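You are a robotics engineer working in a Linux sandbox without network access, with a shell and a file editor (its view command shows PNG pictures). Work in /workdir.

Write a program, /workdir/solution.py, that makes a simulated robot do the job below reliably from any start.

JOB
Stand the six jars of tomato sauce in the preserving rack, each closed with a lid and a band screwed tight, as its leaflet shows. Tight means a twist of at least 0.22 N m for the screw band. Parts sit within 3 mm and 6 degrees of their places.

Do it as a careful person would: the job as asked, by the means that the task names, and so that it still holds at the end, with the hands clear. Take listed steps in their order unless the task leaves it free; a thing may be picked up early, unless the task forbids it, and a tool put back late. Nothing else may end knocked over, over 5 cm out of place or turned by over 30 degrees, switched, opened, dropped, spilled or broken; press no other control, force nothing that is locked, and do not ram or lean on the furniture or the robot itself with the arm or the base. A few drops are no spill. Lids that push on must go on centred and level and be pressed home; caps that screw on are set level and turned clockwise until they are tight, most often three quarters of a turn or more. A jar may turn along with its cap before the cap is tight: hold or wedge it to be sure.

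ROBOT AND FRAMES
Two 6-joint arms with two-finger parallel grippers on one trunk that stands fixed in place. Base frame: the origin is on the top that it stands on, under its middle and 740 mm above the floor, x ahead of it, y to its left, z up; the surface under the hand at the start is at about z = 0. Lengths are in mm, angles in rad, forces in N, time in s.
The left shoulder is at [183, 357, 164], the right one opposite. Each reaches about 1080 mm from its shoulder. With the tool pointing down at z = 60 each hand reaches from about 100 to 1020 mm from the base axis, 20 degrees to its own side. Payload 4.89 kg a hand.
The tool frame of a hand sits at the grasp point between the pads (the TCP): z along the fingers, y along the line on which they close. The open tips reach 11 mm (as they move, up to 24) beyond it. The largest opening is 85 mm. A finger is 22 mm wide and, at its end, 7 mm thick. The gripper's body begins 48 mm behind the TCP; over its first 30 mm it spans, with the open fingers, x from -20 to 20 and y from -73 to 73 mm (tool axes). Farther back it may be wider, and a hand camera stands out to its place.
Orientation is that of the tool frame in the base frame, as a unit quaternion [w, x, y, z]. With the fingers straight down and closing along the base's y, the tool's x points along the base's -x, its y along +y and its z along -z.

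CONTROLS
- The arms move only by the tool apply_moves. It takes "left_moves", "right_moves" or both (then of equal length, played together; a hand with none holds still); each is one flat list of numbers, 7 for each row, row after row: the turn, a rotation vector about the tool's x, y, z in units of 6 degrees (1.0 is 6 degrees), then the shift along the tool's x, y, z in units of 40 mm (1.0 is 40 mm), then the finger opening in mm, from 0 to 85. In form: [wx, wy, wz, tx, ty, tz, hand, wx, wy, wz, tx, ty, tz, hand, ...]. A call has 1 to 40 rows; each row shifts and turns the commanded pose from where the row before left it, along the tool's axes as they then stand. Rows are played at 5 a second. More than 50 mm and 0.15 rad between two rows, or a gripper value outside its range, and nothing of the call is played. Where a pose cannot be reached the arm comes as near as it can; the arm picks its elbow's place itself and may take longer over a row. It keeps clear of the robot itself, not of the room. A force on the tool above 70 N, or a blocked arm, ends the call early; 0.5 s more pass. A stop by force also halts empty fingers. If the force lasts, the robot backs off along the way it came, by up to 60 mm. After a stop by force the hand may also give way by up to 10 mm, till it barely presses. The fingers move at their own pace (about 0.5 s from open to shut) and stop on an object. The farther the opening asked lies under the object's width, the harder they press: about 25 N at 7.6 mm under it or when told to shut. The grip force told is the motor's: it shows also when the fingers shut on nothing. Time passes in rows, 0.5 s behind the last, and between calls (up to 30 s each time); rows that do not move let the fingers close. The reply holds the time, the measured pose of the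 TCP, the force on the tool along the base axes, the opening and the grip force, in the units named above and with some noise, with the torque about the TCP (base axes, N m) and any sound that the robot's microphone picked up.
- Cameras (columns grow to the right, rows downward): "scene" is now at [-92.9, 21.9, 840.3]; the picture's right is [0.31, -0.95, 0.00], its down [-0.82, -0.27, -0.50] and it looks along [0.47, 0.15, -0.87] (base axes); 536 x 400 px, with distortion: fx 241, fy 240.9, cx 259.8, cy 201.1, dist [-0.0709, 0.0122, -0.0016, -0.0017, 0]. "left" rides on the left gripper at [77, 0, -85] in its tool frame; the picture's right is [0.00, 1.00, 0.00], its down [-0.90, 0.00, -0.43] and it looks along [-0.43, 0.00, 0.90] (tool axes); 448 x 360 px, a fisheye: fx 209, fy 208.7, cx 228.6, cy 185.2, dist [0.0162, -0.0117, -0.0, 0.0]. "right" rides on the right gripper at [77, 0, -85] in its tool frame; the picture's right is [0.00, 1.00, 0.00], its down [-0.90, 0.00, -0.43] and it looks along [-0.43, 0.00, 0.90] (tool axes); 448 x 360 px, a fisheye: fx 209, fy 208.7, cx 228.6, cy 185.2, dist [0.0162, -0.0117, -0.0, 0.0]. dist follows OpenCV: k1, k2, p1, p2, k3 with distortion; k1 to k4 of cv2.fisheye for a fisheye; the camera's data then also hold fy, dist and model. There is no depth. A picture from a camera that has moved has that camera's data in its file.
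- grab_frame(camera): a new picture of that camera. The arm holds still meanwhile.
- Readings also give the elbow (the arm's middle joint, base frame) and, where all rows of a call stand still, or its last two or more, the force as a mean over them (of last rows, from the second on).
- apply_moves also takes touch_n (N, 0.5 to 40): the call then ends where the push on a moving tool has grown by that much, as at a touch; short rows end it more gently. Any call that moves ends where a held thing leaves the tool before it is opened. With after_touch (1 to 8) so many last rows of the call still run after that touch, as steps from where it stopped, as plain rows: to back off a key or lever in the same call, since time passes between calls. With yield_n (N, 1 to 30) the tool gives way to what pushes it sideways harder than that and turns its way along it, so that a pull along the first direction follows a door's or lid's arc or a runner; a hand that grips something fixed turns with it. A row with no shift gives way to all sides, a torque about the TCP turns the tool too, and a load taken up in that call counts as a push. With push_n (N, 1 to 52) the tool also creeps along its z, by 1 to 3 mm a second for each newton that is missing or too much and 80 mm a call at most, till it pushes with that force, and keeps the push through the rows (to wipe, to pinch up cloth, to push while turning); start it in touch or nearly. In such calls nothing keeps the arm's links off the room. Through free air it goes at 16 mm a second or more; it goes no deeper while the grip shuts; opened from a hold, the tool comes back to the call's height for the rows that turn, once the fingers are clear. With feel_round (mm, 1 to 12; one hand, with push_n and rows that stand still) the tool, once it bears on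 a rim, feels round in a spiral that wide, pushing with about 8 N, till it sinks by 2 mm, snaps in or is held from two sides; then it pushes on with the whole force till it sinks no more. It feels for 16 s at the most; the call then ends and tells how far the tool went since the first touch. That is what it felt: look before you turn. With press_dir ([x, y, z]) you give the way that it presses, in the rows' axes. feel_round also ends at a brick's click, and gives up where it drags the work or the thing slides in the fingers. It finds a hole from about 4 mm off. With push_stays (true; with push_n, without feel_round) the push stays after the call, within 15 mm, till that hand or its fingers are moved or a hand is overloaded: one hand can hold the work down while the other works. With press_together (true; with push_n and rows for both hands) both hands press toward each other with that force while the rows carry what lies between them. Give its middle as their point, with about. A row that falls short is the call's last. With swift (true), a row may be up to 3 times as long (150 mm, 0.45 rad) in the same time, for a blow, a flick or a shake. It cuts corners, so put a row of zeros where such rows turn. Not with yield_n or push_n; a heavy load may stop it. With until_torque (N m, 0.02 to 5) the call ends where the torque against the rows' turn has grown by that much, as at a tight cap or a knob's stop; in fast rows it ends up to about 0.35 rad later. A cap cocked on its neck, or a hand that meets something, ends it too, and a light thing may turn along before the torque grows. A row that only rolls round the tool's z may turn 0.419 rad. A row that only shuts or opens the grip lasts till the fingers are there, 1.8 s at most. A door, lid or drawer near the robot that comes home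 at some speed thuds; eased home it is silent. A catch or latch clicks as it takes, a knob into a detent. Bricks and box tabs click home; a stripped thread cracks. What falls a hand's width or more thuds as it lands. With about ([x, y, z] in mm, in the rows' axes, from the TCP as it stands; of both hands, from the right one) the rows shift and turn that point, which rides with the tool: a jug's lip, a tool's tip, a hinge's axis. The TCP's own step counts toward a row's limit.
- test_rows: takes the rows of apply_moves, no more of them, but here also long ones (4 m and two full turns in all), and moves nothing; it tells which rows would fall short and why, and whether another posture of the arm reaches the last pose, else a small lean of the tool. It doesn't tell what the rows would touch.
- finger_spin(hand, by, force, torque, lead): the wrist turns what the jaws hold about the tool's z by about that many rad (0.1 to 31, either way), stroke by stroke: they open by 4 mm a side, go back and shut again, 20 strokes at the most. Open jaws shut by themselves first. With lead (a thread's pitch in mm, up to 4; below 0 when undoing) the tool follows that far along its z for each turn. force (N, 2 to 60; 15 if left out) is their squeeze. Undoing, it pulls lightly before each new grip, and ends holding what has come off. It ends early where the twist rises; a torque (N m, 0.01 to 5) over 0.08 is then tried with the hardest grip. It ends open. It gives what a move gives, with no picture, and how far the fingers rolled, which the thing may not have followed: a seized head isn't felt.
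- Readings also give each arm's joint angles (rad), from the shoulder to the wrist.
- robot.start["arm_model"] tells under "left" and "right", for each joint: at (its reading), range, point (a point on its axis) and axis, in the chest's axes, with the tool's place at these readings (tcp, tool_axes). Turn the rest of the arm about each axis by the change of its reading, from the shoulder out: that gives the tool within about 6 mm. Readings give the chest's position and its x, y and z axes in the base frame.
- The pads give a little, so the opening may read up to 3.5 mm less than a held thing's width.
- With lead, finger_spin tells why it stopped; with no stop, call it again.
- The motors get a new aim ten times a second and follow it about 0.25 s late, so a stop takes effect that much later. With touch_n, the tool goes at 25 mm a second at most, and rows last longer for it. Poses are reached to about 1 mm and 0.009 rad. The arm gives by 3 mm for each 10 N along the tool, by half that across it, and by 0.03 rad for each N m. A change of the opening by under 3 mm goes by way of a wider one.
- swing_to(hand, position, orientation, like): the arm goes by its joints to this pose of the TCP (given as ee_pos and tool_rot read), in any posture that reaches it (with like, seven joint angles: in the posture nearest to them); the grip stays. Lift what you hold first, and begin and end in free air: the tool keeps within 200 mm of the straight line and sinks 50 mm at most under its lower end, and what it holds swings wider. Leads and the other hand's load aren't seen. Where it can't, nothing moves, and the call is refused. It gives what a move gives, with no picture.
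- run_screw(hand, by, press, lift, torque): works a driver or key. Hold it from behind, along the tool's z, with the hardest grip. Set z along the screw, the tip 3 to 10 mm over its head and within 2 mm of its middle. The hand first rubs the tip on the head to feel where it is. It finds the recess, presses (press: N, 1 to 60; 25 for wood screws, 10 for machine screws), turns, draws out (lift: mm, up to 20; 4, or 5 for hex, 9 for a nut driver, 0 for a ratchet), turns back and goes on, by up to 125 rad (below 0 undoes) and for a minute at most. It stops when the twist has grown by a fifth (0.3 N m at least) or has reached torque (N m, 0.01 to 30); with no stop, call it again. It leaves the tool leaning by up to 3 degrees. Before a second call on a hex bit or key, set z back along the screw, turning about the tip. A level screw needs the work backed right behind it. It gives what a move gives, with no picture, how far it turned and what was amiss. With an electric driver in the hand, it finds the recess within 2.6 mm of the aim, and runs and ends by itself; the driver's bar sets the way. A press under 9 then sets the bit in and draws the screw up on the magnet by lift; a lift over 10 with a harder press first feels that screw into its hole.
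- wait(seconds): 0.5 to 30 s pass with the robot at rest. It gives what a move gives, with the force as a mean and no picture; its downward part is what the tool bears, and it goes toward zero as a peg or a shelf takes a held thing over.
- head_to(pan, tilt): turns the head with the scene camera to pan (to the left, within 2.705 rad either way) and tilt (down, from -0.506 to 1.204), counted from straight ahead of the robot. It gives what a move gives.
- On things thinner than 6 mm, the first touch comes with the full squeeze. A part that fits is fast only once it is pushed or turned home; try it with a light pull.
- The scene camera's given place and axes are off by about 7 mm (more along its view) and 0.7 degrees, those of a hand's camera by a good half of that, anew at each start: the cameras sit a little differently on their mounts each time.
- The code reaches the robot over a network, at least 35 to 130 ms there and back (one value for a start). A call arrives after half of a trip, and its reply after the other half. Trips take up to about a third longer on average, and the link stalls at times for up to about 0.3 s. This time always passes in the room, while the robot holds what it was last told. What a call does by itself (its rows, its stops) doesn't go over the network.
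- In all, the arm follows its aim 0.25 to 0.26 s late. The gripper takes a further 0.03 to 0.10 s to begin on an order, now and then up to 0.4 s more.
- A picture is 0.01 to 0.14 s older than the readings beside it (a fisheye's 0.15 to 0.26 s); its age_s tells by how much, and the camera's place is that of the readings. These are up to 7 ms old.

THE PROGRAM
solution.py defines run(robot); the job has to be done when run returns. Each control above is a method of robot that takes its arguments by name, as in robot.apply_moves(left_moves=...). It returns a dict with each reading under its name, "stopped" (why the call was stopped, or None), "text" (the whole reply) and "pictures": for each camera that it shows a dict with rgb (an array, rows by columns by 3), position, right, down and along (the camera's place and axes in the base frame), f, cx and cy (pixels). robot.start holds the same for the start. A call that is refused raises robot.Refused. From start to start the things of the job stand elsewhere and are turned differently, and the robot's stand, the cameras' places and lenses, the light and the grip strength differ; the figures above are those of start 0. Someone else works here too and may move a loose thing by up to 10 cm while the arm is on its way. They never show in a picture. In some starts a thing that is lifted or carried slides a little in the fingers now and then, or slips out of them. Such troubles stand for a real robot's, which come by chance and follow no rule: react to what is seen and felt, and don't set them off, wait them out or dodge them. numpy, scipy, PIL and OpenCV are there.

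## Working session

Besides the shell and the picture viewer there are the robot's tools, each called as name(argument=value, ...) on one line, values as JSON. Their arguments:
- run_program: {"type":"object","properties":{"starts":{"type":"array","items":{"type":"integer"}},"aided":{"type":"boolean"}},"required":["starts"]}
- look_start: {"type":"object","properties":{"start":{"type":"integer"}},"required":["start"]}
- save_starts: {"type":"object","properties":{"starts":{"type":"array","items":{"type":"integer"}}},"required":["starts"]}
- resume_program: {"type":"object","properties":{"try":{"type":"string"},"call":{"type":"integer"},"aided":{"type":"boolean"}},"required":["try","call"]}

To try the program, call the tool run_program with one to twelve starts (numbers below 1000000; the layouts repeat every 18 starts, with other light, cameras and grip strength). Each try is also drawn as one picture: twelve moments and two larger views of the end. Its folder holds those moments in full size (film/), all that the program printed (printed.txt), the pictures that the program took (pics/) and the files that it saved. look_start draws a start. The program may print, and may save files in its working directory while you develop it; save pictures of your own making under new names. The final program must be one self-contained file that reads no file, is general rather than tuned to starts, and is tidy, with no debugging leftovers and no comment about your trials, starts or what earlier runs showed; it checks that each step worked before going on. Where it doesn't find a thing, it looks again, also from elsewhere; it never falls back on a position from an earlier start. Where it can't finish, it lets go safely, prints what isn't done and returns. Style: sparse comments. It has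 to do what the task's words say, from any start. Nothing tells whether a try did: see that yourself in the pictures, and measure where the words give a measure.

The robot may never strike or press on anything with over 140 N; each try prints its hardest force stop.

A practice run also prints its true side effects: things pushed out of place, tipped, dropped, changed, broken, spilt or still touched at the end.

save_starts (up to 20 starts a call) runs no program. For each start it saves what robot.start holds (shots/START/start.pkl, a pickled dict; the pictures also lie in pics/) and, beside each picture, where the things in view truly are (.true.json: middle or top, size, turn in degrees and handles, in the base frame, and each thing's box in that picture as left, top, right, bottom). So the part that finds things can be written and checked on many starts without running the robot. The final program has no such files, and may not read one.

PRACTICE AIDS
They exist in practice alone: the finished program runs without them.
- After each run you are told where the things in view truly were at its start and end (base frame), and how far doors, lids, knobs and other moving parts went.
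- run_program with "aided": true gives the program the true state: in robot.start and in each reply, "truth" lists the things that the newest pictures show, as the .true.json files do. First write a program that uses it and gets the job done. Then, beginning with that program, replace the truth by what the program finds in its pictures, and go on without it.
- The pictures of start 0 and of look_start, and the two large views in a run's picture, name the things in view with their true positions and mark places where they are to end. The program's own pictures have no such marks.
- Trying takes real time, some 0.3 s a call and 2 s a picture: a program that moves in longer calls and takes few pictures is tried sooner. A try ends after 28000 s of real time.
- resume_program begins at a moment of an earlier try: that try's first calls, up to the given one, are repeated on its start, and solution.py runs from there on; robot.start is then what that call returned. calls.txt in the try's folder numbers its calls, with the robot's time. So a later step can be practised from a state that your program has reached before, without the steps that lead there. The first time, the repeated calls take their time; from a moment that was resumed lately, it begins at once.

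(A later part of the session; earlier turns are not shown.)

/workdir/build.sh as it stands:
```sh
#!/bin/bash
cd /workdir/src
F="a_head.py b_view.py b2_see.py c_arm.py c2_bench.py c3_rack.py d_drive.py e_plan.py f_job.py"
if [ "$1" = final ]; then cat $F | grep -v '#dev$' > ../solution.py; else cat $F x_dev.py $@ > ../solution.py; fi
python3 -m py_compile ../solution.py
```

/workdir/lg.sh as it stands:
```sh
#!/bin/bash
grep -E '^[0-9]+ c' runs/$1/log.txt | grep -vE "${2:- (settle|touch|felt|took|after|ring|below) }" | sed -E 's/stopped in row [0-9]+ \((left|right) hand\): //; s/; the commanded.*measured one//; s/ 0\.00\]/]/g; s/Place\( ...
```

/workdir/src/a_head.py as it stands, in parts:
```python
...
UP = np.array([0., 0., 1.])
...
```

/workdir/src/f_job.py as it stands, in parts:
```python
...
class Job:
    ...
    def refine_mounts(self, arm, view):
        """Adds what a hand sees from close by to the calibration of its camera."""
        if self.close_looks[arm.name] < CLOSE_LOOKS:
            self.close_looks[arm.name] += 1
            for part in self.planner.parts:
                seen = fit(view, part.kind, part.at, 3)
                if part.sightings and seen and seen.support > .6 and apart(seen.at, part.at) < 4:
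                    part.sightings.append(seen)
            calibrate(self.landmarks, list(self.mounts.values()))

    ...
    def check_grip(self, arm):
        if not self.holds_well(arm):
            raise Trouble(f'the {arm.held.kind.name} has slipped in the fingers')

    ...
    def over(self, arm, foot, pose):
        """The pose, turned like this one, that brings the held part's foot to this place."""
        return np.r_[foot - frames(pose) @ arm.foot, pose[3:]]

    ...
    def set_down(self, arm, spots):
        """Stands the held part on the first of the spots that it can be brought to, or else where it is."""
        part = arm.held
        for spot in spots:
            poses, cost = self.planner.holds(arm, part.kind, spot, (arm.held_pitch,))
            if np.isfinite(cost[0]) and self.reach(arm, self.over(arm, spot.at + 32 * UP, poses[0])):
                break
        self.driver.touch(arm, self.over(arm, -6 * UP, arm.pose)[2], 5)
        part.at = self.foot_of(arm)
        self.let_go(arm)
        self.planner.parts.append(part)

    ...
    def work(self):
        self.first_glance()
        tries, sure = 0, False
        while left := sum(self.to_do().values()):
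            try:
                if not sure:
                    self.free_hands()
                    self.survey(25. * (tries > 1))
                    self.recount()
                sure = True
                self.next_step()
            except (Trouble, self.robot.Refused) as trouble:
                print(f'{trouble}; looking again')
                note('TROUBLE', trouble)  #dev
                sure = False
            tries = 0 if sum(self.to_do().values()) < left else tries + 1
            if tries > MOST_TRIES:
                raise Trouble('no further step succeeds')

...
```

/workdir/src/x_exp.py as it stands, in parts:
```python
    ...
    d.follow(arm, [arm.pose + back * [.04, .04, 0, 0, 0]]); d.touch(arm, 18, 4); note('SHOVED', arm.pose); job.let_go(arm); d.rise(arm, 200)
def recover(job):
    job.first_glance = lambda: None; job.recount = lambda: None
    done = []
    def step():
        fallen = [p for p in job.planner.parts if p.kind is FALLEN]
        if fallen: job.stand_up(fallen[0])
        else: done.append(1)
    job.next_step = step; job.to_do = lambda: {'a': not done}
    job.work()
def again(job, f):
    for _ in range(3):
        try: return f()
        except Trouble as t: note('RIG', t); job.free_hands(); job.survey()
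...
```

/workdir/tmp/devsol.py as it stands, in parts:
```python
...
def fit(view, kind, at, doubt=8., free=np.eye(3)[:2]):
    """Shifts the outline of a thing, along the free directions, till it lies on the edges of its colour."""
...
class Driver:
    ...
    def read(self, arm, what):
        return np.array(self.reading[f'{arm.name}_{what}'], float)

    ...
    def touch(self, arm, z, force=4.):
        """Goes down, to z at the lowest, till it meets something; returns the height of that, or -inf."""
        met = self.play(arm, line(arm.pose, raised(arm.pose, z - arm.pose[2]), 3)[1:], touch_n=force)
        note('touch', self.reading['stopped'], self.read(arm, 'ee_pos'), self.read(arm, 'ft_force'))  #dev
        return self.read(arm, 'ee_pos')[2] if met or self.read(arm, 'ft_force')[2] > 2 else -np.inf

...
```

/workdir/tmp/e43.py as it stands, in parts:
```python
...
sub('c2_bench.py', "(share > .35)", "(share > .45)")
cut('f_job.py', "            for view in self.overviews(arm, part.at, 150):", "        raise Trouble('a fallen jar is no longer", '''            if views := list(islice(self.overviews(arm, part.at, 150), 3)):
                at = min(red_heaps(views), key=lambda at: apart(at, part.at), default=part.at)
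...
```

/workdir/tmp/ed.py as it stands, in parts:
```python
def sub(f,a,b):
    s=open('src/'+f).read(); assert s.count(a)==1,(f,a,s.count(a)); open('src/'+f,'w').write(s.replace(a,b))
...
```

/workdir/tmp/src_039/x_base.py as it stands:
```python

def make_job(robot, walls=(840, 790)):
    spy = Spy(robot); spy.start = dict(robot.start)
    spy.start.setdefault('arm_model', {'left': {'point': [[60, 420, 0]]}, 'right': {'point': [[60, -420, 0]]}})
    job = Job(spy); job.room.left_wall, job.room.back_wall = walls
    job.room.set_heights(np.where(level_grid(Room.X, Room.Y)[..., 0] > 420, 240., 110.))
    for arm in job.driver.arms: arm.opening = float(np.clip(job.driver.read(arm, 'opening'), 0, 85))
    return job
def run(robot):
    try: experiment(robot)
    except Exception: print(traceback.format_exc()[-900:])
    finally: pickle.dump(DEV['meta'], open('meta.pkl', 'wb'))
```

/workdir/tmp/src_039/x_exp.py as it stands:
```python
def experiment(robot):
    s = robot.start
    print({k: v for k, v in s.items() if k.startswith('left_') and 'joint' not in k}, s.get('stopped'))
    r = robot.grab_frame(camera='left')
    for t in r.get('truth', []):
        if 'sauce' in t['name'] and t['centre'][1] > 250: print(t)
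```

```bash
cd /workdir && for s in 66 76 79 85; do echo == $s; ./lg.sh 045_start$s 'settle|locate|survey|pick|last' | tail -16 | sed -n '/LAID/,$p'; done; wc -l tmp/f1.txt; grep '!' tmp/f1.txt
```

```text
== 66
76 c56 p9 LAID [325.01 216.76 -0.00] 270.0 -0.785
137 c103 p20 inspect ([330.71 231.68] 272.0 0.766 True) (0.781 0.766 0.766)
147 c109 p20 took 69.7 42.2 [-0.40 -0.80 -0.30] [-0.21 -0.00 27.00]
158 c117 p21 touch T [528.50 269.40 27.30] [-0.10 0.30 -0.60]
158 c117 p21 SHOVED [528.50 269.40 27.30 0.35]
221 c166 p32 inspect ([528.75 268.28] 288.0 0.688 False) (0.781 0.641 0.688)
221 c166 p32 stand up left 0 fallen jar [528.75 268.28 27.00 0.31]
233 c174 p32 took 69.7 41.4 [-0.50 0.60 1.30] [0.31 -0.00 27.40]
239 c179 p32 touch T [460.00 199.90 60.40] [-0.50 -0.60 -2.50]
255 c194 p35 inspect ([460.24 199.41] 256.0 0.781 True) (0.828 0.828 0.781)
255 c194 p35 stand up left 0 jar [454.56 176.62 34.49 -1.82 0.79]
264 c200 p35 took 51.4 42.1 [-0.60 -0.20 0.30] [-7.72 -0.00 40.88]
277 c205 p35 touch T [451.30 187.10 59.60] [0.10 0.20 0.20]
280 c207 p35 JARS (jar [217.62 204.81 -0.00]) (jar [85.18 271.81 -0.00]) (jar [414.96 402.13 -0.00]) (jar [298.87 498.49 -0.00]) (jar [398.52 298.13 -
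== 76
78 c56 p9 LAID [422.59 338.69 -0.00] 300.0 -0.785
138 c103 p20 inspect ([422.17 353.88] 300.0 0.734 True) (0.734 0.734 0.734)
138 c103 p20 stand up left 0 fallen jar [422.17 353.88 27.00 -2.62]
151 c111 p20 took 70.2 31 [0.20 -1.40 1.30] [0.87 -0.00 26.40]
164 c116 p20 touch T [460.00 489.30 26.60] [-1.10 -0.30 -0.60]
180 c131 p23 inspect ([459.67 489.19] 148.0 0.719 True) (0.672 0.703 0.719)
180 c131 p23 stand up left 0 jar [439.76 501.64 34.49 -0.56 -0.79]
189 c137 p23 took 51.1 31.2 [-0.40 -0.90 4.10] [7.76 -0.00 41.79]
203 c142 p23 touch T [452.30 495.10 60.60] [0.40 0.60 -0.40]
206 c144 p23 JARS (jar [216.37 250.06 -0.00]) (jar [346.24 255.64 -0.00]) (jar [504.33 384.15 -0.00]) (jar [427.81 222.77 -0.00]) (jar [310.59 386.47 
== 79
79 c56 p9 LAID [445.71 388.55 -0.00] 285.0 -0.785
140 c103 p20 inspect ([438.62 401.48] 284.0 0.734 True) (0.703 0.781 0.734)
140 c103 p20 stand up left 0 jar [444.31 378.69 34.49 1.82 -0.79]
152 c109 p20 took 51.1 43.1 [0.90 0.00 0.80] [7.17 0.00 40.94]
166 c114 p20 touch T [464.20 392.40 60.70] [1.10 0.10 0.80]
168 c116 p20 JARS (jar [358.34 314.00 -0.00]) (jar [442.25 597.42 -0.00]) (jar [494.13 513.84 -0.00]) (jar [107.21 220.98 -0.00]) (jar [240.79 586.53 
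== 85
80 c57 p9 LAID [443.58 523.46 -0.00] 60 -0.785
144 c104 p20 inspect ([438.22 509.18] 60 0.562 True) (0.625 0.656 0.562)
144 c104 p20 stand up left 0 jar [449.97 529.52 34.49 1.05 0.79]
155 c111 p20 took 51.2 32.2 [0.10 -1.30 -0.30] [-7.63 -0.00 40.48]
169 c116 p20 touch T [428.90 526.80 60.50] [-1.40 -0.60 0.60]
172 c118 p20 JARS (jar [158.83 485.21 -0.00]) (jar [312.20 426.02 -0.00]) (jar [193.42 343.86 -0.00]) (jar [311.70 553.53 -0.00]) (jar [476.14 412.81 
44 tmp/f1.txt
```

```bash
cd /workdir && grep -B3 -A1 'c179 ' runs/045_start66/log.txt | cut -c1-420; sed -n '174,182p' runs/045_start66/calls.txt; grep 'c108 ' runs/041_start84/log.txt | cut -c1-400; grep -h ' touch ' runs/0[23]*/log.txt | wc -l
```

```text
221 c166 p32 stand up left 0 fallen jar [528.75 268.28 27.00 0.31 0.00]
231 c172 p32 settle [-0.25 -0.68 -0.80] [-0.55 -0.18 0.00] [0.35 0.32 0.00] [0.25 0.22 0.00]
233 c174 p32 took 69.7 41.4 [-0.50 0.60 1.30] [0.31 -0.00 27.40]
239 c179 p32 touch stopped in row 2 (left hand): the force on the tool changed by as much as was asked; the commanded pose now lies on the row's line, as far along as the tool got [460.00 199.90 60.40] [-0.50 -0.60 -2.50]
255 c194 p35 inspect ([460.24 199.41 0.00] 256.0 0.781 True) (0.828 0.828 0.781)
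174 233.4 s apply_moves
175 234.8 s apply_moves
176 235.9 s apply_moves
177 236.1 s test_rows
178 238.1 s apply_moves
179 239.0 s apply_moves
180 240.3 s apply_moves
181 242.1 s apply_moves
182 243.6 s apply_moves
153 c108 p19 touch stopped in row 11 (left hand): the force on the tool changed by as much as was asked; the commanded pose now lies on the row's line, as far along as the tool got [330.80 230.30 32.70] [-0.50 0.20 -1.60]
1530
```

```bash
cd /workdir && cat > tmp/e44.py <<'EOF'
import sys; sys.path.insert(0,'tmp')
from ed import *
sub('f_job.py', '''        self.driver.touch(arm, self.over(arm, -6 * UP, arm.pose)[2], 5)
''', '''        level = self.over(arm, np.zeros(3), arm.pose)[2]
        if self.driver.touch(arm, level - 6, 5) > level + 3:
            self.driver.touch(arm, level - 6, 8)
''')
EOF
python3 tmp/e44.py; for r in $(ls runs); do f=runs/$r/printed.txt; if grep -q 'All six\|Not done' $f 2>/dev/null; then echo "$r $(grep -c 'is tight' $f) $(tail -1 $f | cut -c1-8) $(grep -v 'is tight\|All six\|Not done' $f | sed -E 's/; looking again//; s/the (left|right) arm was stopped: stopped in row [0-9]+ \((left|right) hand\): //; s/; the commanded.*//; s/the held thing left the tool/OUT/; s/is no longer (where it was|between the fingers)/moved/; s/has slipped in the fingers/slid/' | cut -c1-36 | uniq | head -5 | tr '\n' '|')"; fi; done | tail -75
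```

```text
013_start0 0 Not done OUT|no place in the rack is found for th|OUT|the right arm was stopped: right han|Giving up: the right arm was stopped|
013_start10 0 Not done the lid is not held as it should be|the rack is not to be seen|OUT|the force on the tool passed its lim|Giving up: the force on the tool pas|
013_start2 0 Not done no place in the rack is found for th|OUT|the force on the tool passed its lim|Giving up: the force on the tool pas|
014_start0 0 All six  a jar moved|
014_start2 0 All six  
014_start5 0 Not done OUT|the lid does not go into its place|no loose lid is to be seen|Giving up: no further step succeeds|
014_start7 0 All six  OUT|
020_start19 0 Not done a jar moved|Giving up: no further step succeeds|
020_start21 0 Not done the right arm was stopped: right han|a jar moved|the right arm was stopped: right han|Giving up: no further step succeeds|
020_start22 0 Not done a jar moved|the lid is not held as it should be|OUT|Giving up: no further step succeeds|
020_start24 0 Not done the lid is not held as it should be|OUT|a band does not get tight|OUT|Giving up: no further step succeeds|
020_start26 0 Not done a jar moved|OUT|the band does not go into its place|the force on the tool passed its lim|Giving up: no further step succeeds|
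020_start27 0 Not done the jar is not held as it should be|the force on the tool passed its lim|Giving up: no further step succeeds|Giving up: the force on the tool pas|
020_start28 0 Not done a band does not get tight|OUT|Giving up: no further step succeeds|
020_start29 0 Not done a jar moved|OUT|Giving up: no further step succeeds|
020_start30 0 Not done a jar moved|no place in the rack is found for th|OUT|a band does not get tight|OUT|
020_start31 0 Not done a band does not get tight|OUT|Giving up: no further step succeeds|
020_start32 0 Not done OUT|a band does not get tight|OUT|a band does not get tight|OUT|
020_start33 0 Not done the lid does not go into its place|OUT|Giving up: no further step succeeds|
022_start21 0 Not done the right arm was stopped: right han|the arm was blocked (forearm on some|Giving up: no further step succeeds|
022_start27 0 All six  
022_start30 0 Not done the fingers have missed a jar|no loose jar is to be seen|a jar moved|Giving up: no further step succeeds|
022_start33 0 All six  the force on the tool passed its lim|
024_start37 0 Not done OUT|the arm was blocked (upper arm on so|Giving up: no further step succeeds|Giving up: the arm was blocked (uppe|
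024_start39 0 All six  
024_start40 0 All six  
024_start41 0 All six  
024_start42 0 Not done a jar moved|a band is not where it was put|Giving up: no further step succeeds|
024_start48 0 All six  the fingers have missed a lid|
027_start55 0 All six  the fingers have missed a lid|
027_start56 0 All six  OUT|the lid does not go into its place|
027_start59 0 All six  a jar moved|
027_start61 0 All six  OUT|the lid does not go into its place|
027_start62 0 All six  OUT|the rack is not to be seen|OUT|
027_start64 0 All six  the rack is not to be seen|
027_start65 0 All six  the rack is not to be seen|
027_start67 0 All six  a lid moved|
030_start57 0 All six  
030_start58 0 All six  
030_start60 0 All six  a jar moved|
030_start63 0 All six  
030_start66 0 All six  the jar slid|
030_start68 0 All six  
030_start69 0 All six  
030_start70 0 All six  
030_start71 0 All six  the fingers have missed a lid|
030_start72 0 All six  
031_start73 6 All six  
031_start74 5 Not done the band does not go into its place|a band moved|no loose band is to be seen|Giving up: no further step succeeds|
031_start75 6 All six  a jar moved|
031_start76 6 All six  
031_start77 6 All six  
031_start78 6 All six  a jar moved|
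031_start79 6 All six  
031_start80 6 All six  
031_start81 6 All six  
037_start82 6 All six  a band is not where it was put|
037_start83 6 All six  the jar does not go into its place|
037_start84 0 Not done the jar slid|OUT|a jar moved|no loose jar is to be seen|a jar moved|
037_start85 6 All six  
037_start86 6 All six  
037_start87 6 All six  a lid moved|
037_start88 6 All six  
037_start89 6 All six  
037_start90 6 All six  
037_start92 6 All six  a band is not where it was put|
```

```bash
cd /workdir && sed -i '/^MOST_TRIES = 4$/d' src/x_dev.py && ./build.sh && cp solution.py tmp/devsol.py && timeout 500 python3 tmp/mock.py 2,7 2>&1 | tail -8 | cut -c1-250; ./build.sh final; wc -l solution.py; awk 'length>120' solution.py; grep -n "note(\|truth\|DEV\|traceback\|open(" solution.py; python3 -m pyflakes solution.py 2>&1 | head; diff tmp/final_037.py solution.py | grep -v '^<' | cut -c3- | head -230
```

```text
The band in ring 1 is tight at 1.00 N m.
The band in ring 6 is tight at 1.00 N m.
The band in ring 3 is tight at 1.00 N m.
The band in ring 4 is tight at 1.00 N m.
The band in ring 2 is tight at 1.00 N m.
The band in ring 5 is tight at 1.00 N m.
All six jars stand in the rack, closed and tight.
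7 564s cpu 20 [7877. 1722.  806.   93.] R L L L L L-0.25 L L L L L L-0.25 L L L L L L-0.65* NR R
1536 solution.py
python3.13: No module named pyflakes
3
-
from itertools import islice, product
4a105,108
def disc(radius):
    return cv2.getStructuringElement(cv2.MORPH_ELLIPSE, (2 * int(radius) + 1,) * 2)


4c118
-
    groove = cv2.morphologyEx(view.light, cv2.MORPH_BLACKHAT, disc(6))
8a153,168
FALLEN = Kind('fallen jar', 'red and label', ((23.6, 3), (23.6, 48), (17.5, 59)), 35, 52)


@dataclass(frozen=True)
class Lying:
    """The shape of a fallen jar whose mouth points to the heading; its place is under its middle."""
    heading: float
    colour = FALLEN.colour

    def points(self):
        up, across, along = (FALLEN.points() - JAR.height / 2 * UP).T
        level = np.outer(along, unit(self.heading)) + np.outer(across, unit(self.heading + np.pi / 2))
        return np.column_stack([level, JAR.radius + up])

    def middle(self):
        return JAR.radius * UP
3a294,299
def best_shape(views, shapes, at):
    """The sightings of that one of the shapes which the views together show best near this place."""
    groups = [[seen for view in views if (seen := fit(view, shape, at, 12))] for shape in shapes]
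    return max(groups, key=lambda group: sum(seen.support ** 2 for seen in group))


9a536,561
def red_heaps(views):
    """The places where the views agree on something as red and as big as a jar, with its label filled in."""
    for view in views:
        bridge = disc(17 * view.focal[0] / (view.position[2] - FALLEN.height))
        view.maps[FALLEN.colour] = cv2.morphologyEx(view.maps['red'], cv2.MORPH_CLOSE, bridge)
    cells = level_grid(Room.X, Room.Y, JAR.radius)
    red = sum(shown(view, FALLEN.colour, cells) > .55 for view in views)
    looks = np.maximum(sum(view.shows(view.project(cells)) for view in views), min(len(views), 3))
    share = ndimage.gaussian_filter(red / looks, 1.3)
    return cells[(share == ndimage.maximum_filter(share, 9)) & (share > .45)] * [1, 1, 0]


def find_fallen(views, rack_at):
    """The places of jars that lie on their sides."""
    shapes = [JAR, *map(Lying, np.radians(np.arange(0, 360, 20)))]
    groups = [best_shape(views, shapes, at) for at in red_heaps(views) if apart(at, rack_at) > 110]
    return [np.median([seen.at for seen in group], 0) for group in groups if group and group[0].kind is not JAR]


def free_beside(seen):
    """Whether the bench is bare on both sides of a fallen jar."""
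    ways = seen.kind.heading + np.pi / 2 + np.array([[0], [np.pi]]) + np.linspace(-.6, .6, 7)
    points = seen.at + np.vstack([np.column_stack([r * unit(ways.ravel()), np.zeros(ways.size)]) for r in (44, 56)])
    return shown(seen.view, 'wood', points).mean() > .85


5c647
-
        if shown(view, 'wood', plate).mean() > .25 or sure < SURE or apart(at, self.jar(slot)) > 6.5:
9,670c721,722
-
            allowed = arm.body(poses)[2]
            self.follow(arm, [poses[np.cumprod(allowed[1:] | ~allowed[0]).sum()]], step)
9c781,782
-
         BAND: Grip(depth=17, z=14, wide=70, loose=59, entry=83, seat=69, slack=10, bench_pitch=1, rack_pitch=0),
         FALLEN: Grip(depth=0, z=27, wide=85, loose=85, entry=0, seat=0, slack=0, bench_pitch=0, rack_pitch=0)}
5c788
-
TRAVEL_Z, CARRY_HEIGHT, ARM_GAP, LEAST_ROOM, YAW_STEP = 135., 26., 28., 3., np.pi / 12
6c849
-
            allowed = allowed & (arm.swing(poses) < max(arm.most_swing, swing)) | (poses == arm.pose).all(1)
6c939
-
    def spots(self, near, room=62):
8c941
-
        cells = level_grid(Room.X, Room.Y)[self.open_bench() > room]
5a1009,1037
    def roomiest(self, part, kind, chains):
        """Of some chains of poses that lift this part, the one with most room, its arm and the other one's park."""
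        for park in PARKS:
            found = []
            for arm, chain in product(self.driver.arms, np.array(chains)):
                idle = self.idle(arm, park)
                if idle is not None:
                    chain = chain + arm.unwound(chain[0]) - chain[0]
                    room = self.clearance(arm, idle, part, opening=GRIPS[kind].wide, load=NO_LOAD)(chain)
                    if room.min() > LEAST_ROOM:
                        found.append((room.mean(), arm, park, kind, chain))
            if found:
                return max(found, key=lambda option: option[0])[1:]
        return None

    def by_sides(self, part, heading):
        """A leaning grasp of a fallen jar; leaning as far the other way then brings it upright."""
        pinch = GRIPS[JAR].z
        foot = part.at + np.r_[(pinch - JAR.height / 2) * unit(heading), JAR.radius - pinch]
        stages = [(0, 1), (25, 1)] + [(50, share) for share in np.linspace(1, -1, 7)]
        chains = [[holding(JAR, foot + lift * UP, yaw, share * lean) for lift, share in stages]
                  for yaw, lean in ((heading, np.pi / 4), (heading + np.pi, -np.pi / 4))]
        return self.roomiest(part, JAR, chains)

    def by_ends(self, part, heading):
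        chains = [[holding(FALLEN, part.at + lift * UP, heading + turn, 0) for lift in (0, 15, CARRY_HEIGHT)]
                  for turn in (-np.pi / 2, np.pi / 2)]
        return self.roomiest(part, FALLEN, chains)

1c1063
-
CLOSE_LOOKS, MOST_TRIES = 3, 9
78a1161,1163
        if self.planner.tried and 0 in rack.filled:
            for at in find_fallen(views, rack.at):
                loose[0] = [part for part in loose[0] if apart(part.at, at) > 35] + [Part(FALLEN, at)]
97c1182,1183
-
    def overviews(self, arm, at, height):
        """Pictures from straight above a place, with the hand turned in one way after another."""
00,1104c1186,1193
-
            pose = np.r_[at, arm.bearing(at)[0] + aside, arm.held_pitch]
            if self.reach(arm, pose - np.r_[frames(pose) @ [77, 0, height], 0, 0]):
                yield self.look(arm)

    def find_rack(self, arm):
        for view in self.overviews(arm, self.rack.at, 270):
            if self.rack.locate(view):
                return view
50a1240,1243
        self.grasp(arm, part, pose)

    def grasp(self, arm, part, pose):
        driver, kind = self.driver, part.kind
11c1304,1306
-
        level = self.over(arm, np.zeros(3), arm.pose)[2]
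        if self.driver.touch(arm, level - 6, 5) > level + 3:
            self.driver.touch(arm, level - 6, 8)
15a1311,1341
    def inspect(self, part):
        """Sees from close by where a fallen jar lies and which way it points."""
        shapes = [Lying(heading) for heading in np.radians(np.arange(0, 360, 4))]
        for arm in sorted(self.driver.arms, key=lambda arm: apart(arm.base, part.at)):
            self.park(self.driver.other(arm))
            if views := list(islice(self.overviews(arm, part.at, 150), 3)):
                at = min(red_heaps(views), key=lambda at: apart(at, part.at), default=part.at)
                group = best_shape(views, shapes, at)
                if apart(at, part.at) < 70 and sum(seen.support for seen in group) > .45 * len(views):
                    return group[-1]
        raise Trouble('a fallen jar is no longer where it was')

    def stand_up(self, part):
        """Stands a fallen jar on its foot; one that lies against something is first carried to a free spot."""
        planner, seen = self.planner, self.inspect(part)
        part.at, heading = seen.at, seen.kind.heading
        plan = free_beside(seen) and planner.by_sides(part, heading) or planner.by_ends(part, heading)
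        if not plan:
            raise Trouble('there is no room to take hold of a fallen jar')
        arm, park, kind, chain = plan
        self.park(self.driver.other(arm), park)
        arm.opening = GRIPS[kind].wide
        self.go(arm, planner.hover(arm, chain[0]))
        part.kind = kind
        self.grasp(arm, part, chain[0])
        self.driver.follow(arm, chain[2:])
        self.check_grip(arm)
        part.at = arm.pose[:3] - holding(kind, np.zeros(3), *arm.pose[3:])[:3]
        arm.take(part, *self.driver.measured(arm))
        self.set_down(arm, planner.spots(arm.pose, 85))

63c1389
-
        poses = arm.pose - np.arange(26)[:, None] * [0, 0, 0, .1, 0]
65c1391
-
        self.driver.play(arm, poses[:1 + np.cumprod(room(poses[2:]) > 1).sum():2], push_n=6)
40a1467
        loose = {part.kind: part for part in self.planner.parts}
43c1470,1475
-
        elif FALLEN in loose and JAR not in loose:
            self.stand_up(loose[FALLEN])
        else:
            self.bring_part()

    def bring_part(self):
```

run_program(starts=[84])

```text
start 84: the program ran to its end; ended at 342 s after 271 calls; force stops 0; side effects: none; picture: runs/046_start84/film.png
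truly, at the start (base frame, mm): preserving rack middle [311.0, 36.0, 52.0], turned -99.0 degrees; sauce jar middle [218.0, 205.0, 35.0], turned -65.0 degrees; jar lid middle [235.0, -331.0, 8.0], turned 46.0 degrees; sauce jar middle [85.0, 271.0, 35.0], turned 145.0 degrees; jar lid middle [147.0, -129.0, 8.0], turned 154.0 degrees; sauce jar middle [415.0, 401.0, 35.0], turned 134.0 degrees; jar lid middle [299.0, -117.0, 8.0], turned -92.0 degrees; sauce jar middle [299.0, 498.0, 35.0], turned 177.0 degrees; jar lid middle [567.0, -244.0, 8.0], turned 129.0 degrees; sauce jar middle [324.0, 217.0, 35.0], turned 157.0 degrees; jar lid middle [274.0, -257.0, 8.0], turned -80.0 degrees; sauce jar middle [399.0, 298.0, 35.0], turned 81.0 degrees; jar lid middle [529.0, -172.0, 8.0], turned 84.0 degrees; screw band middle [257.0, 337.0, 11.0], turned 12.0 degrees; screw band middle [96.0, 218.0, 11.0], turned -65.0 degrees; screw band middle [435.0, 492.0, 11.0], turned -37.0 degrees
truly, at the end (base frame, mm): preserving rack middle [311.0, 36.0, 52.0], turned -99.0 degrees; sauce jar middle [258.0, 80.0, 39.0], turned -14.0 degrees; jar lid middle [235.0, -331.0, 8.0], turned 46.0 degrees; sauce jar middle [85.0, 271.0, 35.0], turned 145.0 degrees; jar lid middle [147.0, -129.0, 8.0], turned 154.0 degrees; sauce jar middle [300.0, -32.0, 39.0], turned -36.0 degrees; jar lid middle [299.0, -117.0, 8.0], turned -92.0 degrees; sauce jar middle [353.0, 347.0, 26.0], turned -162.0 degrees; jar lid middle [567.0, -244.0, 8.0], turned 129.0 degrees; sauce jar middle [321.0, 105.0, 39.0], turned 163.0 degrees; jar lid middle [274.0, -257.0, 8.0], turned -80.0 degrees; sauce jar middle [376.0, 61.0, 39.0], turned 12.0 degrees; jar lid middle [529.0, -172.0, 8.0], turned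 84.0 degrees; screw band middle [257.0, 337.0, 11.0], turned 12.0 degrees; screw band middle [96.0, 218.0, 11.0], turned -65.0 degrees; screw band middle [435.0, 492.0, 11.0], turned -37.0 degrees
the jar has slipped in the fingers; looking again
the left arm was stopped: stopped in row 10 (left hand): the held thing left the tool; the commanded pose is now the measured one; looking again
Giving up: 'red and label'
Not done - jars to stand in the rack: 2, lids to lay on: 6, lids to press home: 6, bands to put on: 6, bands to tighten: 6.
```

```bash
cd /workdir && cat > tmp/e45.py <<'EOF'
import sys; sys.path.insert(0,'tmp')
from ed import *
sub('f_job.py', '''                seen = fit(view, part.kind, part.at, 3)
                if part.sightings and seen and seen.support''', '''                seen = part.sightings and fit(view, part.kind, part.at, 3)
                if seen and seen.support''')
EOF
python3 tmp/e45.py; grep -n "part.kind\b" src/[a-f]*.py | grep -v '#dev' | cut -c1-170; ./build.sh
```

```text
src/c_arm.py:47:        kind = part.kind
src/e_plan.py:69:        posts = [[*part.at[:2], part.kind.radius, part.kind.height] for part in self.parts if part is not without]
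src/e_plan.py:206:                picks = [(part, *self.holds(arm, part.kind, part, pitches, idle)) for part in parts]
src/e_plan.py:219:        parts, slots = [part for part in self.parts if part.kind is kind], self.slots(kind)
src/e_plan.py:235:        return any(np.isfinite(self.holds(arm, part.kind, part, (0,), self.driver.other(arm).parked(0))[1][0])
src/e_plan.py:243:            spots = [spot for spot in self.spots(self.rack.at) if self.in_reach(Part(part.kind, spot.at))]
src/f_job.py:100:        rack.at = next((part.at for part in found if part.kind is RACK), rack.at)
src/f_job.py:104:        loose = [[part for part in found if part.kind is kind and apart(part.at, rack.at) > 110] for kind in STEPS]
src/f_job.py:122:                seen = part.sightings and fit(view, part.kind, part.at, 3)
src/f_job.py:145:        if step < 3 and sum(part.kind is STEPS[step] for part in self.planner.parts) < self.rack.filled.count(step):
src/f_job.py:170:        driver, kind, grip = self.driver, part.kind, GRIPS[part.kind]
src/f_job.py:192:        driver, kind = self.driver, part.kind
src/f_job.py:253:            poses, cost = self.planner.holds(arm, part.kind, spot, (arm.held_pitch,))
src/f_job.py:288:        part.kind = kind
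src/f_job.py:428:        loose = {part.kind: part for part in self.planner.parts}
```

run_program(starts=[84])

```text
start 84: the program ran to its end; ended at 1067 s after 815 calls; force stops 0; side effects: none; picture: runs/047_start84/film.png
truly, at the start (base frame, mm): preserving rack middle [311.0, 36.0, 52.0], turned -99.0 degrees; sauce jar middle [218.0, 205.0, 35.0], turned -65.0 degrees; jar lid middle [235.0, -331.0, 8.0], turned 46.0 degrees; sauce jar middle [85.0, 271.0, 35.0], turned 145.0 degrees; jar lid middle [147.0, -129.0, 8.0], turned 154.0 degrees; sauce jar middle [415.0, 401.0, 35.0], turned 134.0 degrees; jar lid middle [299.0, -117.0, 8.0], turned -92.0 degrees; sauce jar middle [299.0, 498.0, 35.0], turned 177.0 degrees; jar lid middle [567.0, -244.0, 8.0], turned 129.0 degrees; sauce jar middle [324.0, 217.0, 35.0], turned 157.0 degrees; jar lid middle [274.0, -257.0, 8.0], turned -80.0 degrees; sauce jar middle [399.0, 298.0, 35.0], turned 81.0 degrees; jar lid middle [529.0, -172.0, 8.0], turned 84.0 degrees; screw band middle [257.0, 337.0, 11.0], turned 12.0 degrees; screw band middle [96.0, 218.0, 11.0], turned -65.0 degrees; screw band middle [435.0, 492.0, 11.0], turned -37.0 degrees
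truly, at the end (base frame, mm): preserving rack middle [313.0, 37.0, 52.0], turned -100.0 degrees; sauce jar middle [261.0, 79.0, 39.0], turned -161.0 degrees; jar lid middle [324.0, 105.0, 75.0], turned -36.0 degrees; sauce jar middle [248.0, 13.0, 39.0], turned -19.0 degrees; jar lid middle [261.0, 78.0, 75.0], turned -107.0 degrees; sauce jar middle [302.0, -29.0, 39.0], turned -140.0 degrees; jar lid middle [302.0, -28.0, 75.0], turned 114.0 degrees; sauce jar middle [366.0, -7.0, 39.0], turned 42.0 degrees; jar lid middle [376.0, 60.0, 75.0], turned 105.0 degrees; sauce jar middle [323.0, 105.0, 39.0], turned 58.0 degrees; jar lid middle [248.0, 13.0, 75.0], turned 87.0 degrees; sauce jar middle [375.0, 60.0, 39.0], turned -77.0 degrees; jar lid middle [367.0, -8.0, 75.0], turned 2.0 degrees; screw band middle [375.0, 60.0, 74.0], turned -19.0 degrees; screw band middle [261.0, 79.0, 74.0], turned 80.0 degrees; screw band middle [323.0, 105.0, 74.0], turned 172.0 degrees
the lid has slipped in the fingers; looking again
The band in ring 4 is tight at 0.30 N m.
The band in ring 6 is tight at 0.29 N m.
The band in ring 2 is tight at 0.27 N m.
The band in ring 5 is tight at 0.25 N m.
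The band in ring 3 is tight at 0.26 N m.
The band in ring 1 is tight at 0.29 N m.
All six jars stand in the rack, closed and tight.
```

```bash
cd /workdir && grep -n "part.sightings and fit" src/f_job.py && python3 - <<'EOF'
s=open('src/x_exp.py').read()
i=s.index("def recover(job):"); j=s.index("def again(")
s=s[:i]+'''def recover(job):
    job.first_glance = lambda: None
    to_do = job.to_do
    job.to_do = lambda: {'jars': to_do()['jars to stand in the rack']}
    job.work(); print('filled', job.rack.filled)
'''+s[j:]
open('src/x_exp.py','w').write(s)
EOF
./build.sh x_base.py x_exp.py
```

```text
122:                seen = part.sightings and fit(view, part.kind, part.at, 3)
```

run_program(starts=[66,80,89])

```text
start 66: the program ran to its end; ended at 484 s after 384 calls; force stops 0; side effects: none; picture: runs/048_start66/film.png
truly, at the start (base frame, mm): preserving rack middle [311.0, 36.0, 52.0], turned -99.0 degrees; sauce jar middle [218.0, 204.0, 35.0], turned -65.0 degrees; jar lid middle [234.0, -331.0, 8.0], turned 46.0 degrees; sauce jar middle [85.0, 271.0, 35.0], turned 145.0 degrees; jar lid middle [147.0, -130.0, 8.0], turned 154.0 degrees; sauce jar middle [415.0, 401.0, 35.0], turned 134.0 degrees; jar lid middle [299.0, -117.0, 8.0], turned -92.0 degrees; sauce jar middle [299.0, 498.0, 35.0], turned 177.0 degrees; jar lid middle [567.0, -244.0, 8.0], turned 129.0 degrees; sauce jar middle [324.0, 217.0, 35.0], turned 157.0 degrees; jar lid middle [274.0, -257.0, 8.0], turned -80.0 degrees; sauce jar middle [399.0, 298.0, 35.0], turned 81.0 degrees; jar lid middle [529.0, -172.0, 8.0], turned 84.0 degrees; screw band middle [257.0, 337.0, 11.0], turned 12.0 degrees; screw band middle [97.0, 218.0, 11.0], turned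 -65.0 degrees; screw band middle [435.0, 492.0, 11.0], turned -37.0 degrees
truly, at the end (base frame, mm): preserving rack middle [311.0, 36.0, 52.0], turned -99.0 degrees; sauce jar middle [322.0, 104.0, 39.0], turned 31.0 degrees; jar lid middle [234.0, -331.0, 8.0], turned 46.0 degrees; sauce jar middle [301.0, -32.0, 39.0], turned 136.0 degrees; jar lid middle [147.0, -130.0, 8.0], turned 154.0 degrees; sauce jar middle [247.0, 12.0, 39.0], turned -25.0 degrees; jar lid middle [299.0, -117.0, 8.0], turned -92.0 degrees; sauce jar middle [376.0, 60.0, 39.0], turned 122.0 degrees; jar lid middle [567.0, -244.0, 8.0], turned 129.0 degrees; sauce jar middle [258.0, 80.0, 39.0], turned -178.0 degrees; jar lid middle [274.0, -257.0, 8.0], turned -80.0 degrees; sauce jar middle [366.0, -7.0, 39.0], turned 11.0 degrees; jar lid middle [529.0, -172.0, 8.0], turned 84.0 degrees; screw band middle [257.0, 337.0, 11.0], turned 12.0 degrees; screw band middle [97.0, 218.0, 11.0], turned -65.0 degrees; screw band middle [435.0, 492.0, 11.0], turned -37.0 degrees
filled [1, 1, 1, 1, 1, 1]

start 80: the program ran to its end; ended at 440 s after 355 calls; force stops 0; side effects: none; picture: runs/048_start80/film.png
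truly, at the start (base frame, mm): preserving rack middle [224.0, 170.0, 52.0], turned 23.0 degrees; sauce jar middle [444.0, 313.0, 35.0], turned -23.0 degrees; jar lid middle [277.0, -4.0, 8.0], turned -79.0 degrees; sauce jar middle [392.0, 495.0, 35.0], turned 178.0 degrees; jar lid middle [351.0, -8.0, 8.0], turned 93.0 degrees; sauce jar middle [198.0, 369.0, 35.0], turned 39.0 degrees; jar lid middle [178.0, -202.0, 8.0], turned 16.0 degrees; sauce jar middle [453.0, 174.0, 35.0], turned 59.0 degrees; jar lid middle [267.0, -121.0, 8.0], turned -64.0 degrees; sauce jar middle [347.0, 397.0, 35.0], turned 61.0 degrees; jar lid middle [327.0, -222.0, 8.0], turned 112.0 degrees; sauce jar middle [530.0, 401.0, 35.0], turned -89.0 degrees; jar lid middle [617.0, -158.0, 8.0], turned -167.0 degrees; screw band middle [584.0, 531.0, 11.0], turned 44.0 degrees; screw band middle [186.0, 587.0, 11.0], turned -125.0 degrees; screw band middle [478.0, 584.0, 11.0], turned 148.0 degrees
truly, at the end (base frame, mm): preserving rack middle [224.0, 170.0, 52.0], turned 23.0 degrees; sauce jar middle [288.0, 196.0, 39.0], turned -15.0 degrees; jar lid middle [277.0, -4.0, 8.0], turned -79.0 degrees; sauce jar middle [218.0, 102.0, 39.0], turned 65.0 degrees; jar lid middle [351.0, -8.0, 8.0], turned 93.0 degrees; sauce jar middle [279.0, 129.0, 39.0], turned 31.0 degrees; jar lid middle [178.0, -202.0, 8.0], turned 16.0 degrees; sauce jar middle [161.0, 143.0, 39.0], turned 84.0 degrees; jar lid middle [267.0, -121.0, 8.0], turned -64.0 degrees; sauce jar middle [232.0, 238.0, 39.0], turned 145.0 degrees; jar lid middle [327.0, -222.0, 8.0], turned 112.0 degrees; sauce jar middle [170.0, 210.0, 39.0], turned 140.0 degrees; jar lid middle [617.0, -158.0, 8.0], turned -167.0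 degrees; screw band middle [584.0, 531.0, 11.0], turned 44.0 degrees; screw band middle [186.0, 587.0, 11.0], turned -125.0 degrees; screw band middle [478.0, 584.0, 11.0], turned 148.0 degrees
the jar has slipped in the fingers; looking again
filled [1, 1, 1, 1, 1, 1]

start 89: the program ran to its end; ended at 463 s after 350 calls; force stops 0; side effects: none; picture: runs/048_start89/film.png
truly, at the start (base frame, mm): preserving rack middle [297.0, 92.0, 52.0], turned -95.0 degrees; sauce jar middle [242.0, 448.0, 35.0], turned -49.0 degrees; jar lid middle [147.0, -1.0, 8.0], turned -78.0 degrees; sauce jar middle [358.0, 453.0, 35.0], turned -54.0 degrees; jar lid middle [208.0, -88.0, 8.0], turned 80.0 degrees; sauce jar middle [396.0, 258.0, 35.0], turned -107.0 degrees; jar lid middle [275.0, -81.0, 8.0], turned -71.0 degrees; sauce jar middle [145.0, 258.0, 35.0], turned 118.0 degrees; jar lid middle [346.0, -137.0, 8.0], turned 71.0 degrees; sauce jar middle [296.0, 271.0, 35.0], turned -106.0 degrees; jar lid middle [504.0, -141.0, 8.0], turned -104.0 degrees; sauce jar middle [388.0, 346.0, 35.0], turned -67.0 degrees; jar lid middle [98.0, -148.0, 8.0], turned 134.0 degrees; screw band middle [231.0, 566.0, 11.0], turned 10.0 degrees; screw band middle [225.0, 351.0, 11.0], turned -102.0 degrees; screw band middle [468.0, 458.0, 11.0], turned 8.0 degrees
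truly, at the end (base frame, mm): preserving rack middle [297.0, 92.0, 52.0], turned -95.0 degrees; sauce jar middle [292.0, 24.0, 39.0], turned -129.0 degrees; jar lid middle [147.0, -1.0, 8.0], turned -78.0 degrees; sauce jar middle [236.0, 62.0, 39.0], turned 136.0 degrees; jar lid middle [208.0, -88.0, 8.0], turned 80.0 degrees; sauce jar middle [241.0, 130.0, 39.0], turned 128.0 degrees; jar lid middle [275.0, -81.0, 8.0], turned -71.0 degrees; sauce jar middle [358.0, 120.0, 39.0], turned -128.0 degrees; jar lid middle [346.0, -137.0, 8.0], turned 71.0 degrees; sauce jar middle [302.0, 161.0, 39.0], turned -27.0 degrees; jar lid middle [504.0, -141.0, 8.0], turned -104.0 degrees; sauce jar middle [354.0, 53.0, 39.0], turned 168.0 degrees; jar lid middle [98.0, -148.0, 8.0], turned 134.0 degrees; screw band middle [231.0, 566.0, 11.0], turned 10.0 degrees; screw band middle [225.0, 351.0, 11.0], turned -102.0 degrees; screw band middle [468.0, 458.0, 11.0], turned 8.0 degrees
filled [1, 1, 1, 1, 1, 1]
```

```bash
cd /workdir && for s in 66 80 89; do echo == $s; grep -E 'LAID|SHOVED|inspect|stand up|TROUBLE|RIG' runs/048_start$s/log.txt | cut -c1-150; done
```

```text
== 66
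75 c57 p9 LAID [324.92 217.37 -0.00] 270.0 -0.785
133 c104 p20 inspect ([330.52 231.24 0.00] 268.0 0.734 True) (0.734 0.734 0.734)
161 c122 p21 SHOVED [531.00 271.10 27.10 0.34 0.01]
390 c314 p49 inspect ([529.75 269.95 0.00] 292.0 0.75 False) (0.734 0.719 0.75)
390 c314 p49 stand up left 0 fallen jar [529.75 269.95 27.00 0.38 0.00]
423 c339 p52 inspect ([479.93 270.10 0.00] 268.0 0.766 True) (0.734 0.797 0.766)
423 c339 p52 stand up left 0 jar [479.11 246.63 34.49 1.54 -0.79]
== 80
77 c57 p9 LAID [452.66 175.34 -0.00] 300.0 -0.785
210 c170 p26 TROUBLE the jar has slipped in the fingers
379 c312 p47 inspect ([445.16 187.11 0.00] 300.0 0.906 True) (0.922 0.953 0.906)
379 c312 p47 stand up left 0 jar [456.91 166.77 34.49 -1.05 0.79]
== 89
59 c45 p9 RIG a jar is no longer between the fingers
139 c100 p19 LAID [396.40 257.77 -0.00] 255.0 -0.785
366 c281 p46 inspect ([404.42 270.50 0.00] 256.0 0.703 True) (0.75 0.812 0.703)
366 c281 p46 stand up left 0 fallen jar [404.42 270.50 27.00 -0.24 0.00]
400 c307 p49 inspect ([396.17 269.36 0.00] 268.0 0.781 True) (0.75 0.719 0.781)
400 c307 p49 stand up left 0 jar [395.35 245.89 34.49 -1.61 0.79]
```

```bash
cd /workdir && ./build.sh final && awk 'length>120' solution.py; grep -n "note(\|truth\|DEV\|traceback\|open(" solution.py; cp solution.py tmp/final_049.py; rm -rf tmp/src_049; cp -r src tmp/src_049; wc -l solution.py
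```

```text
1536 solution.py
```

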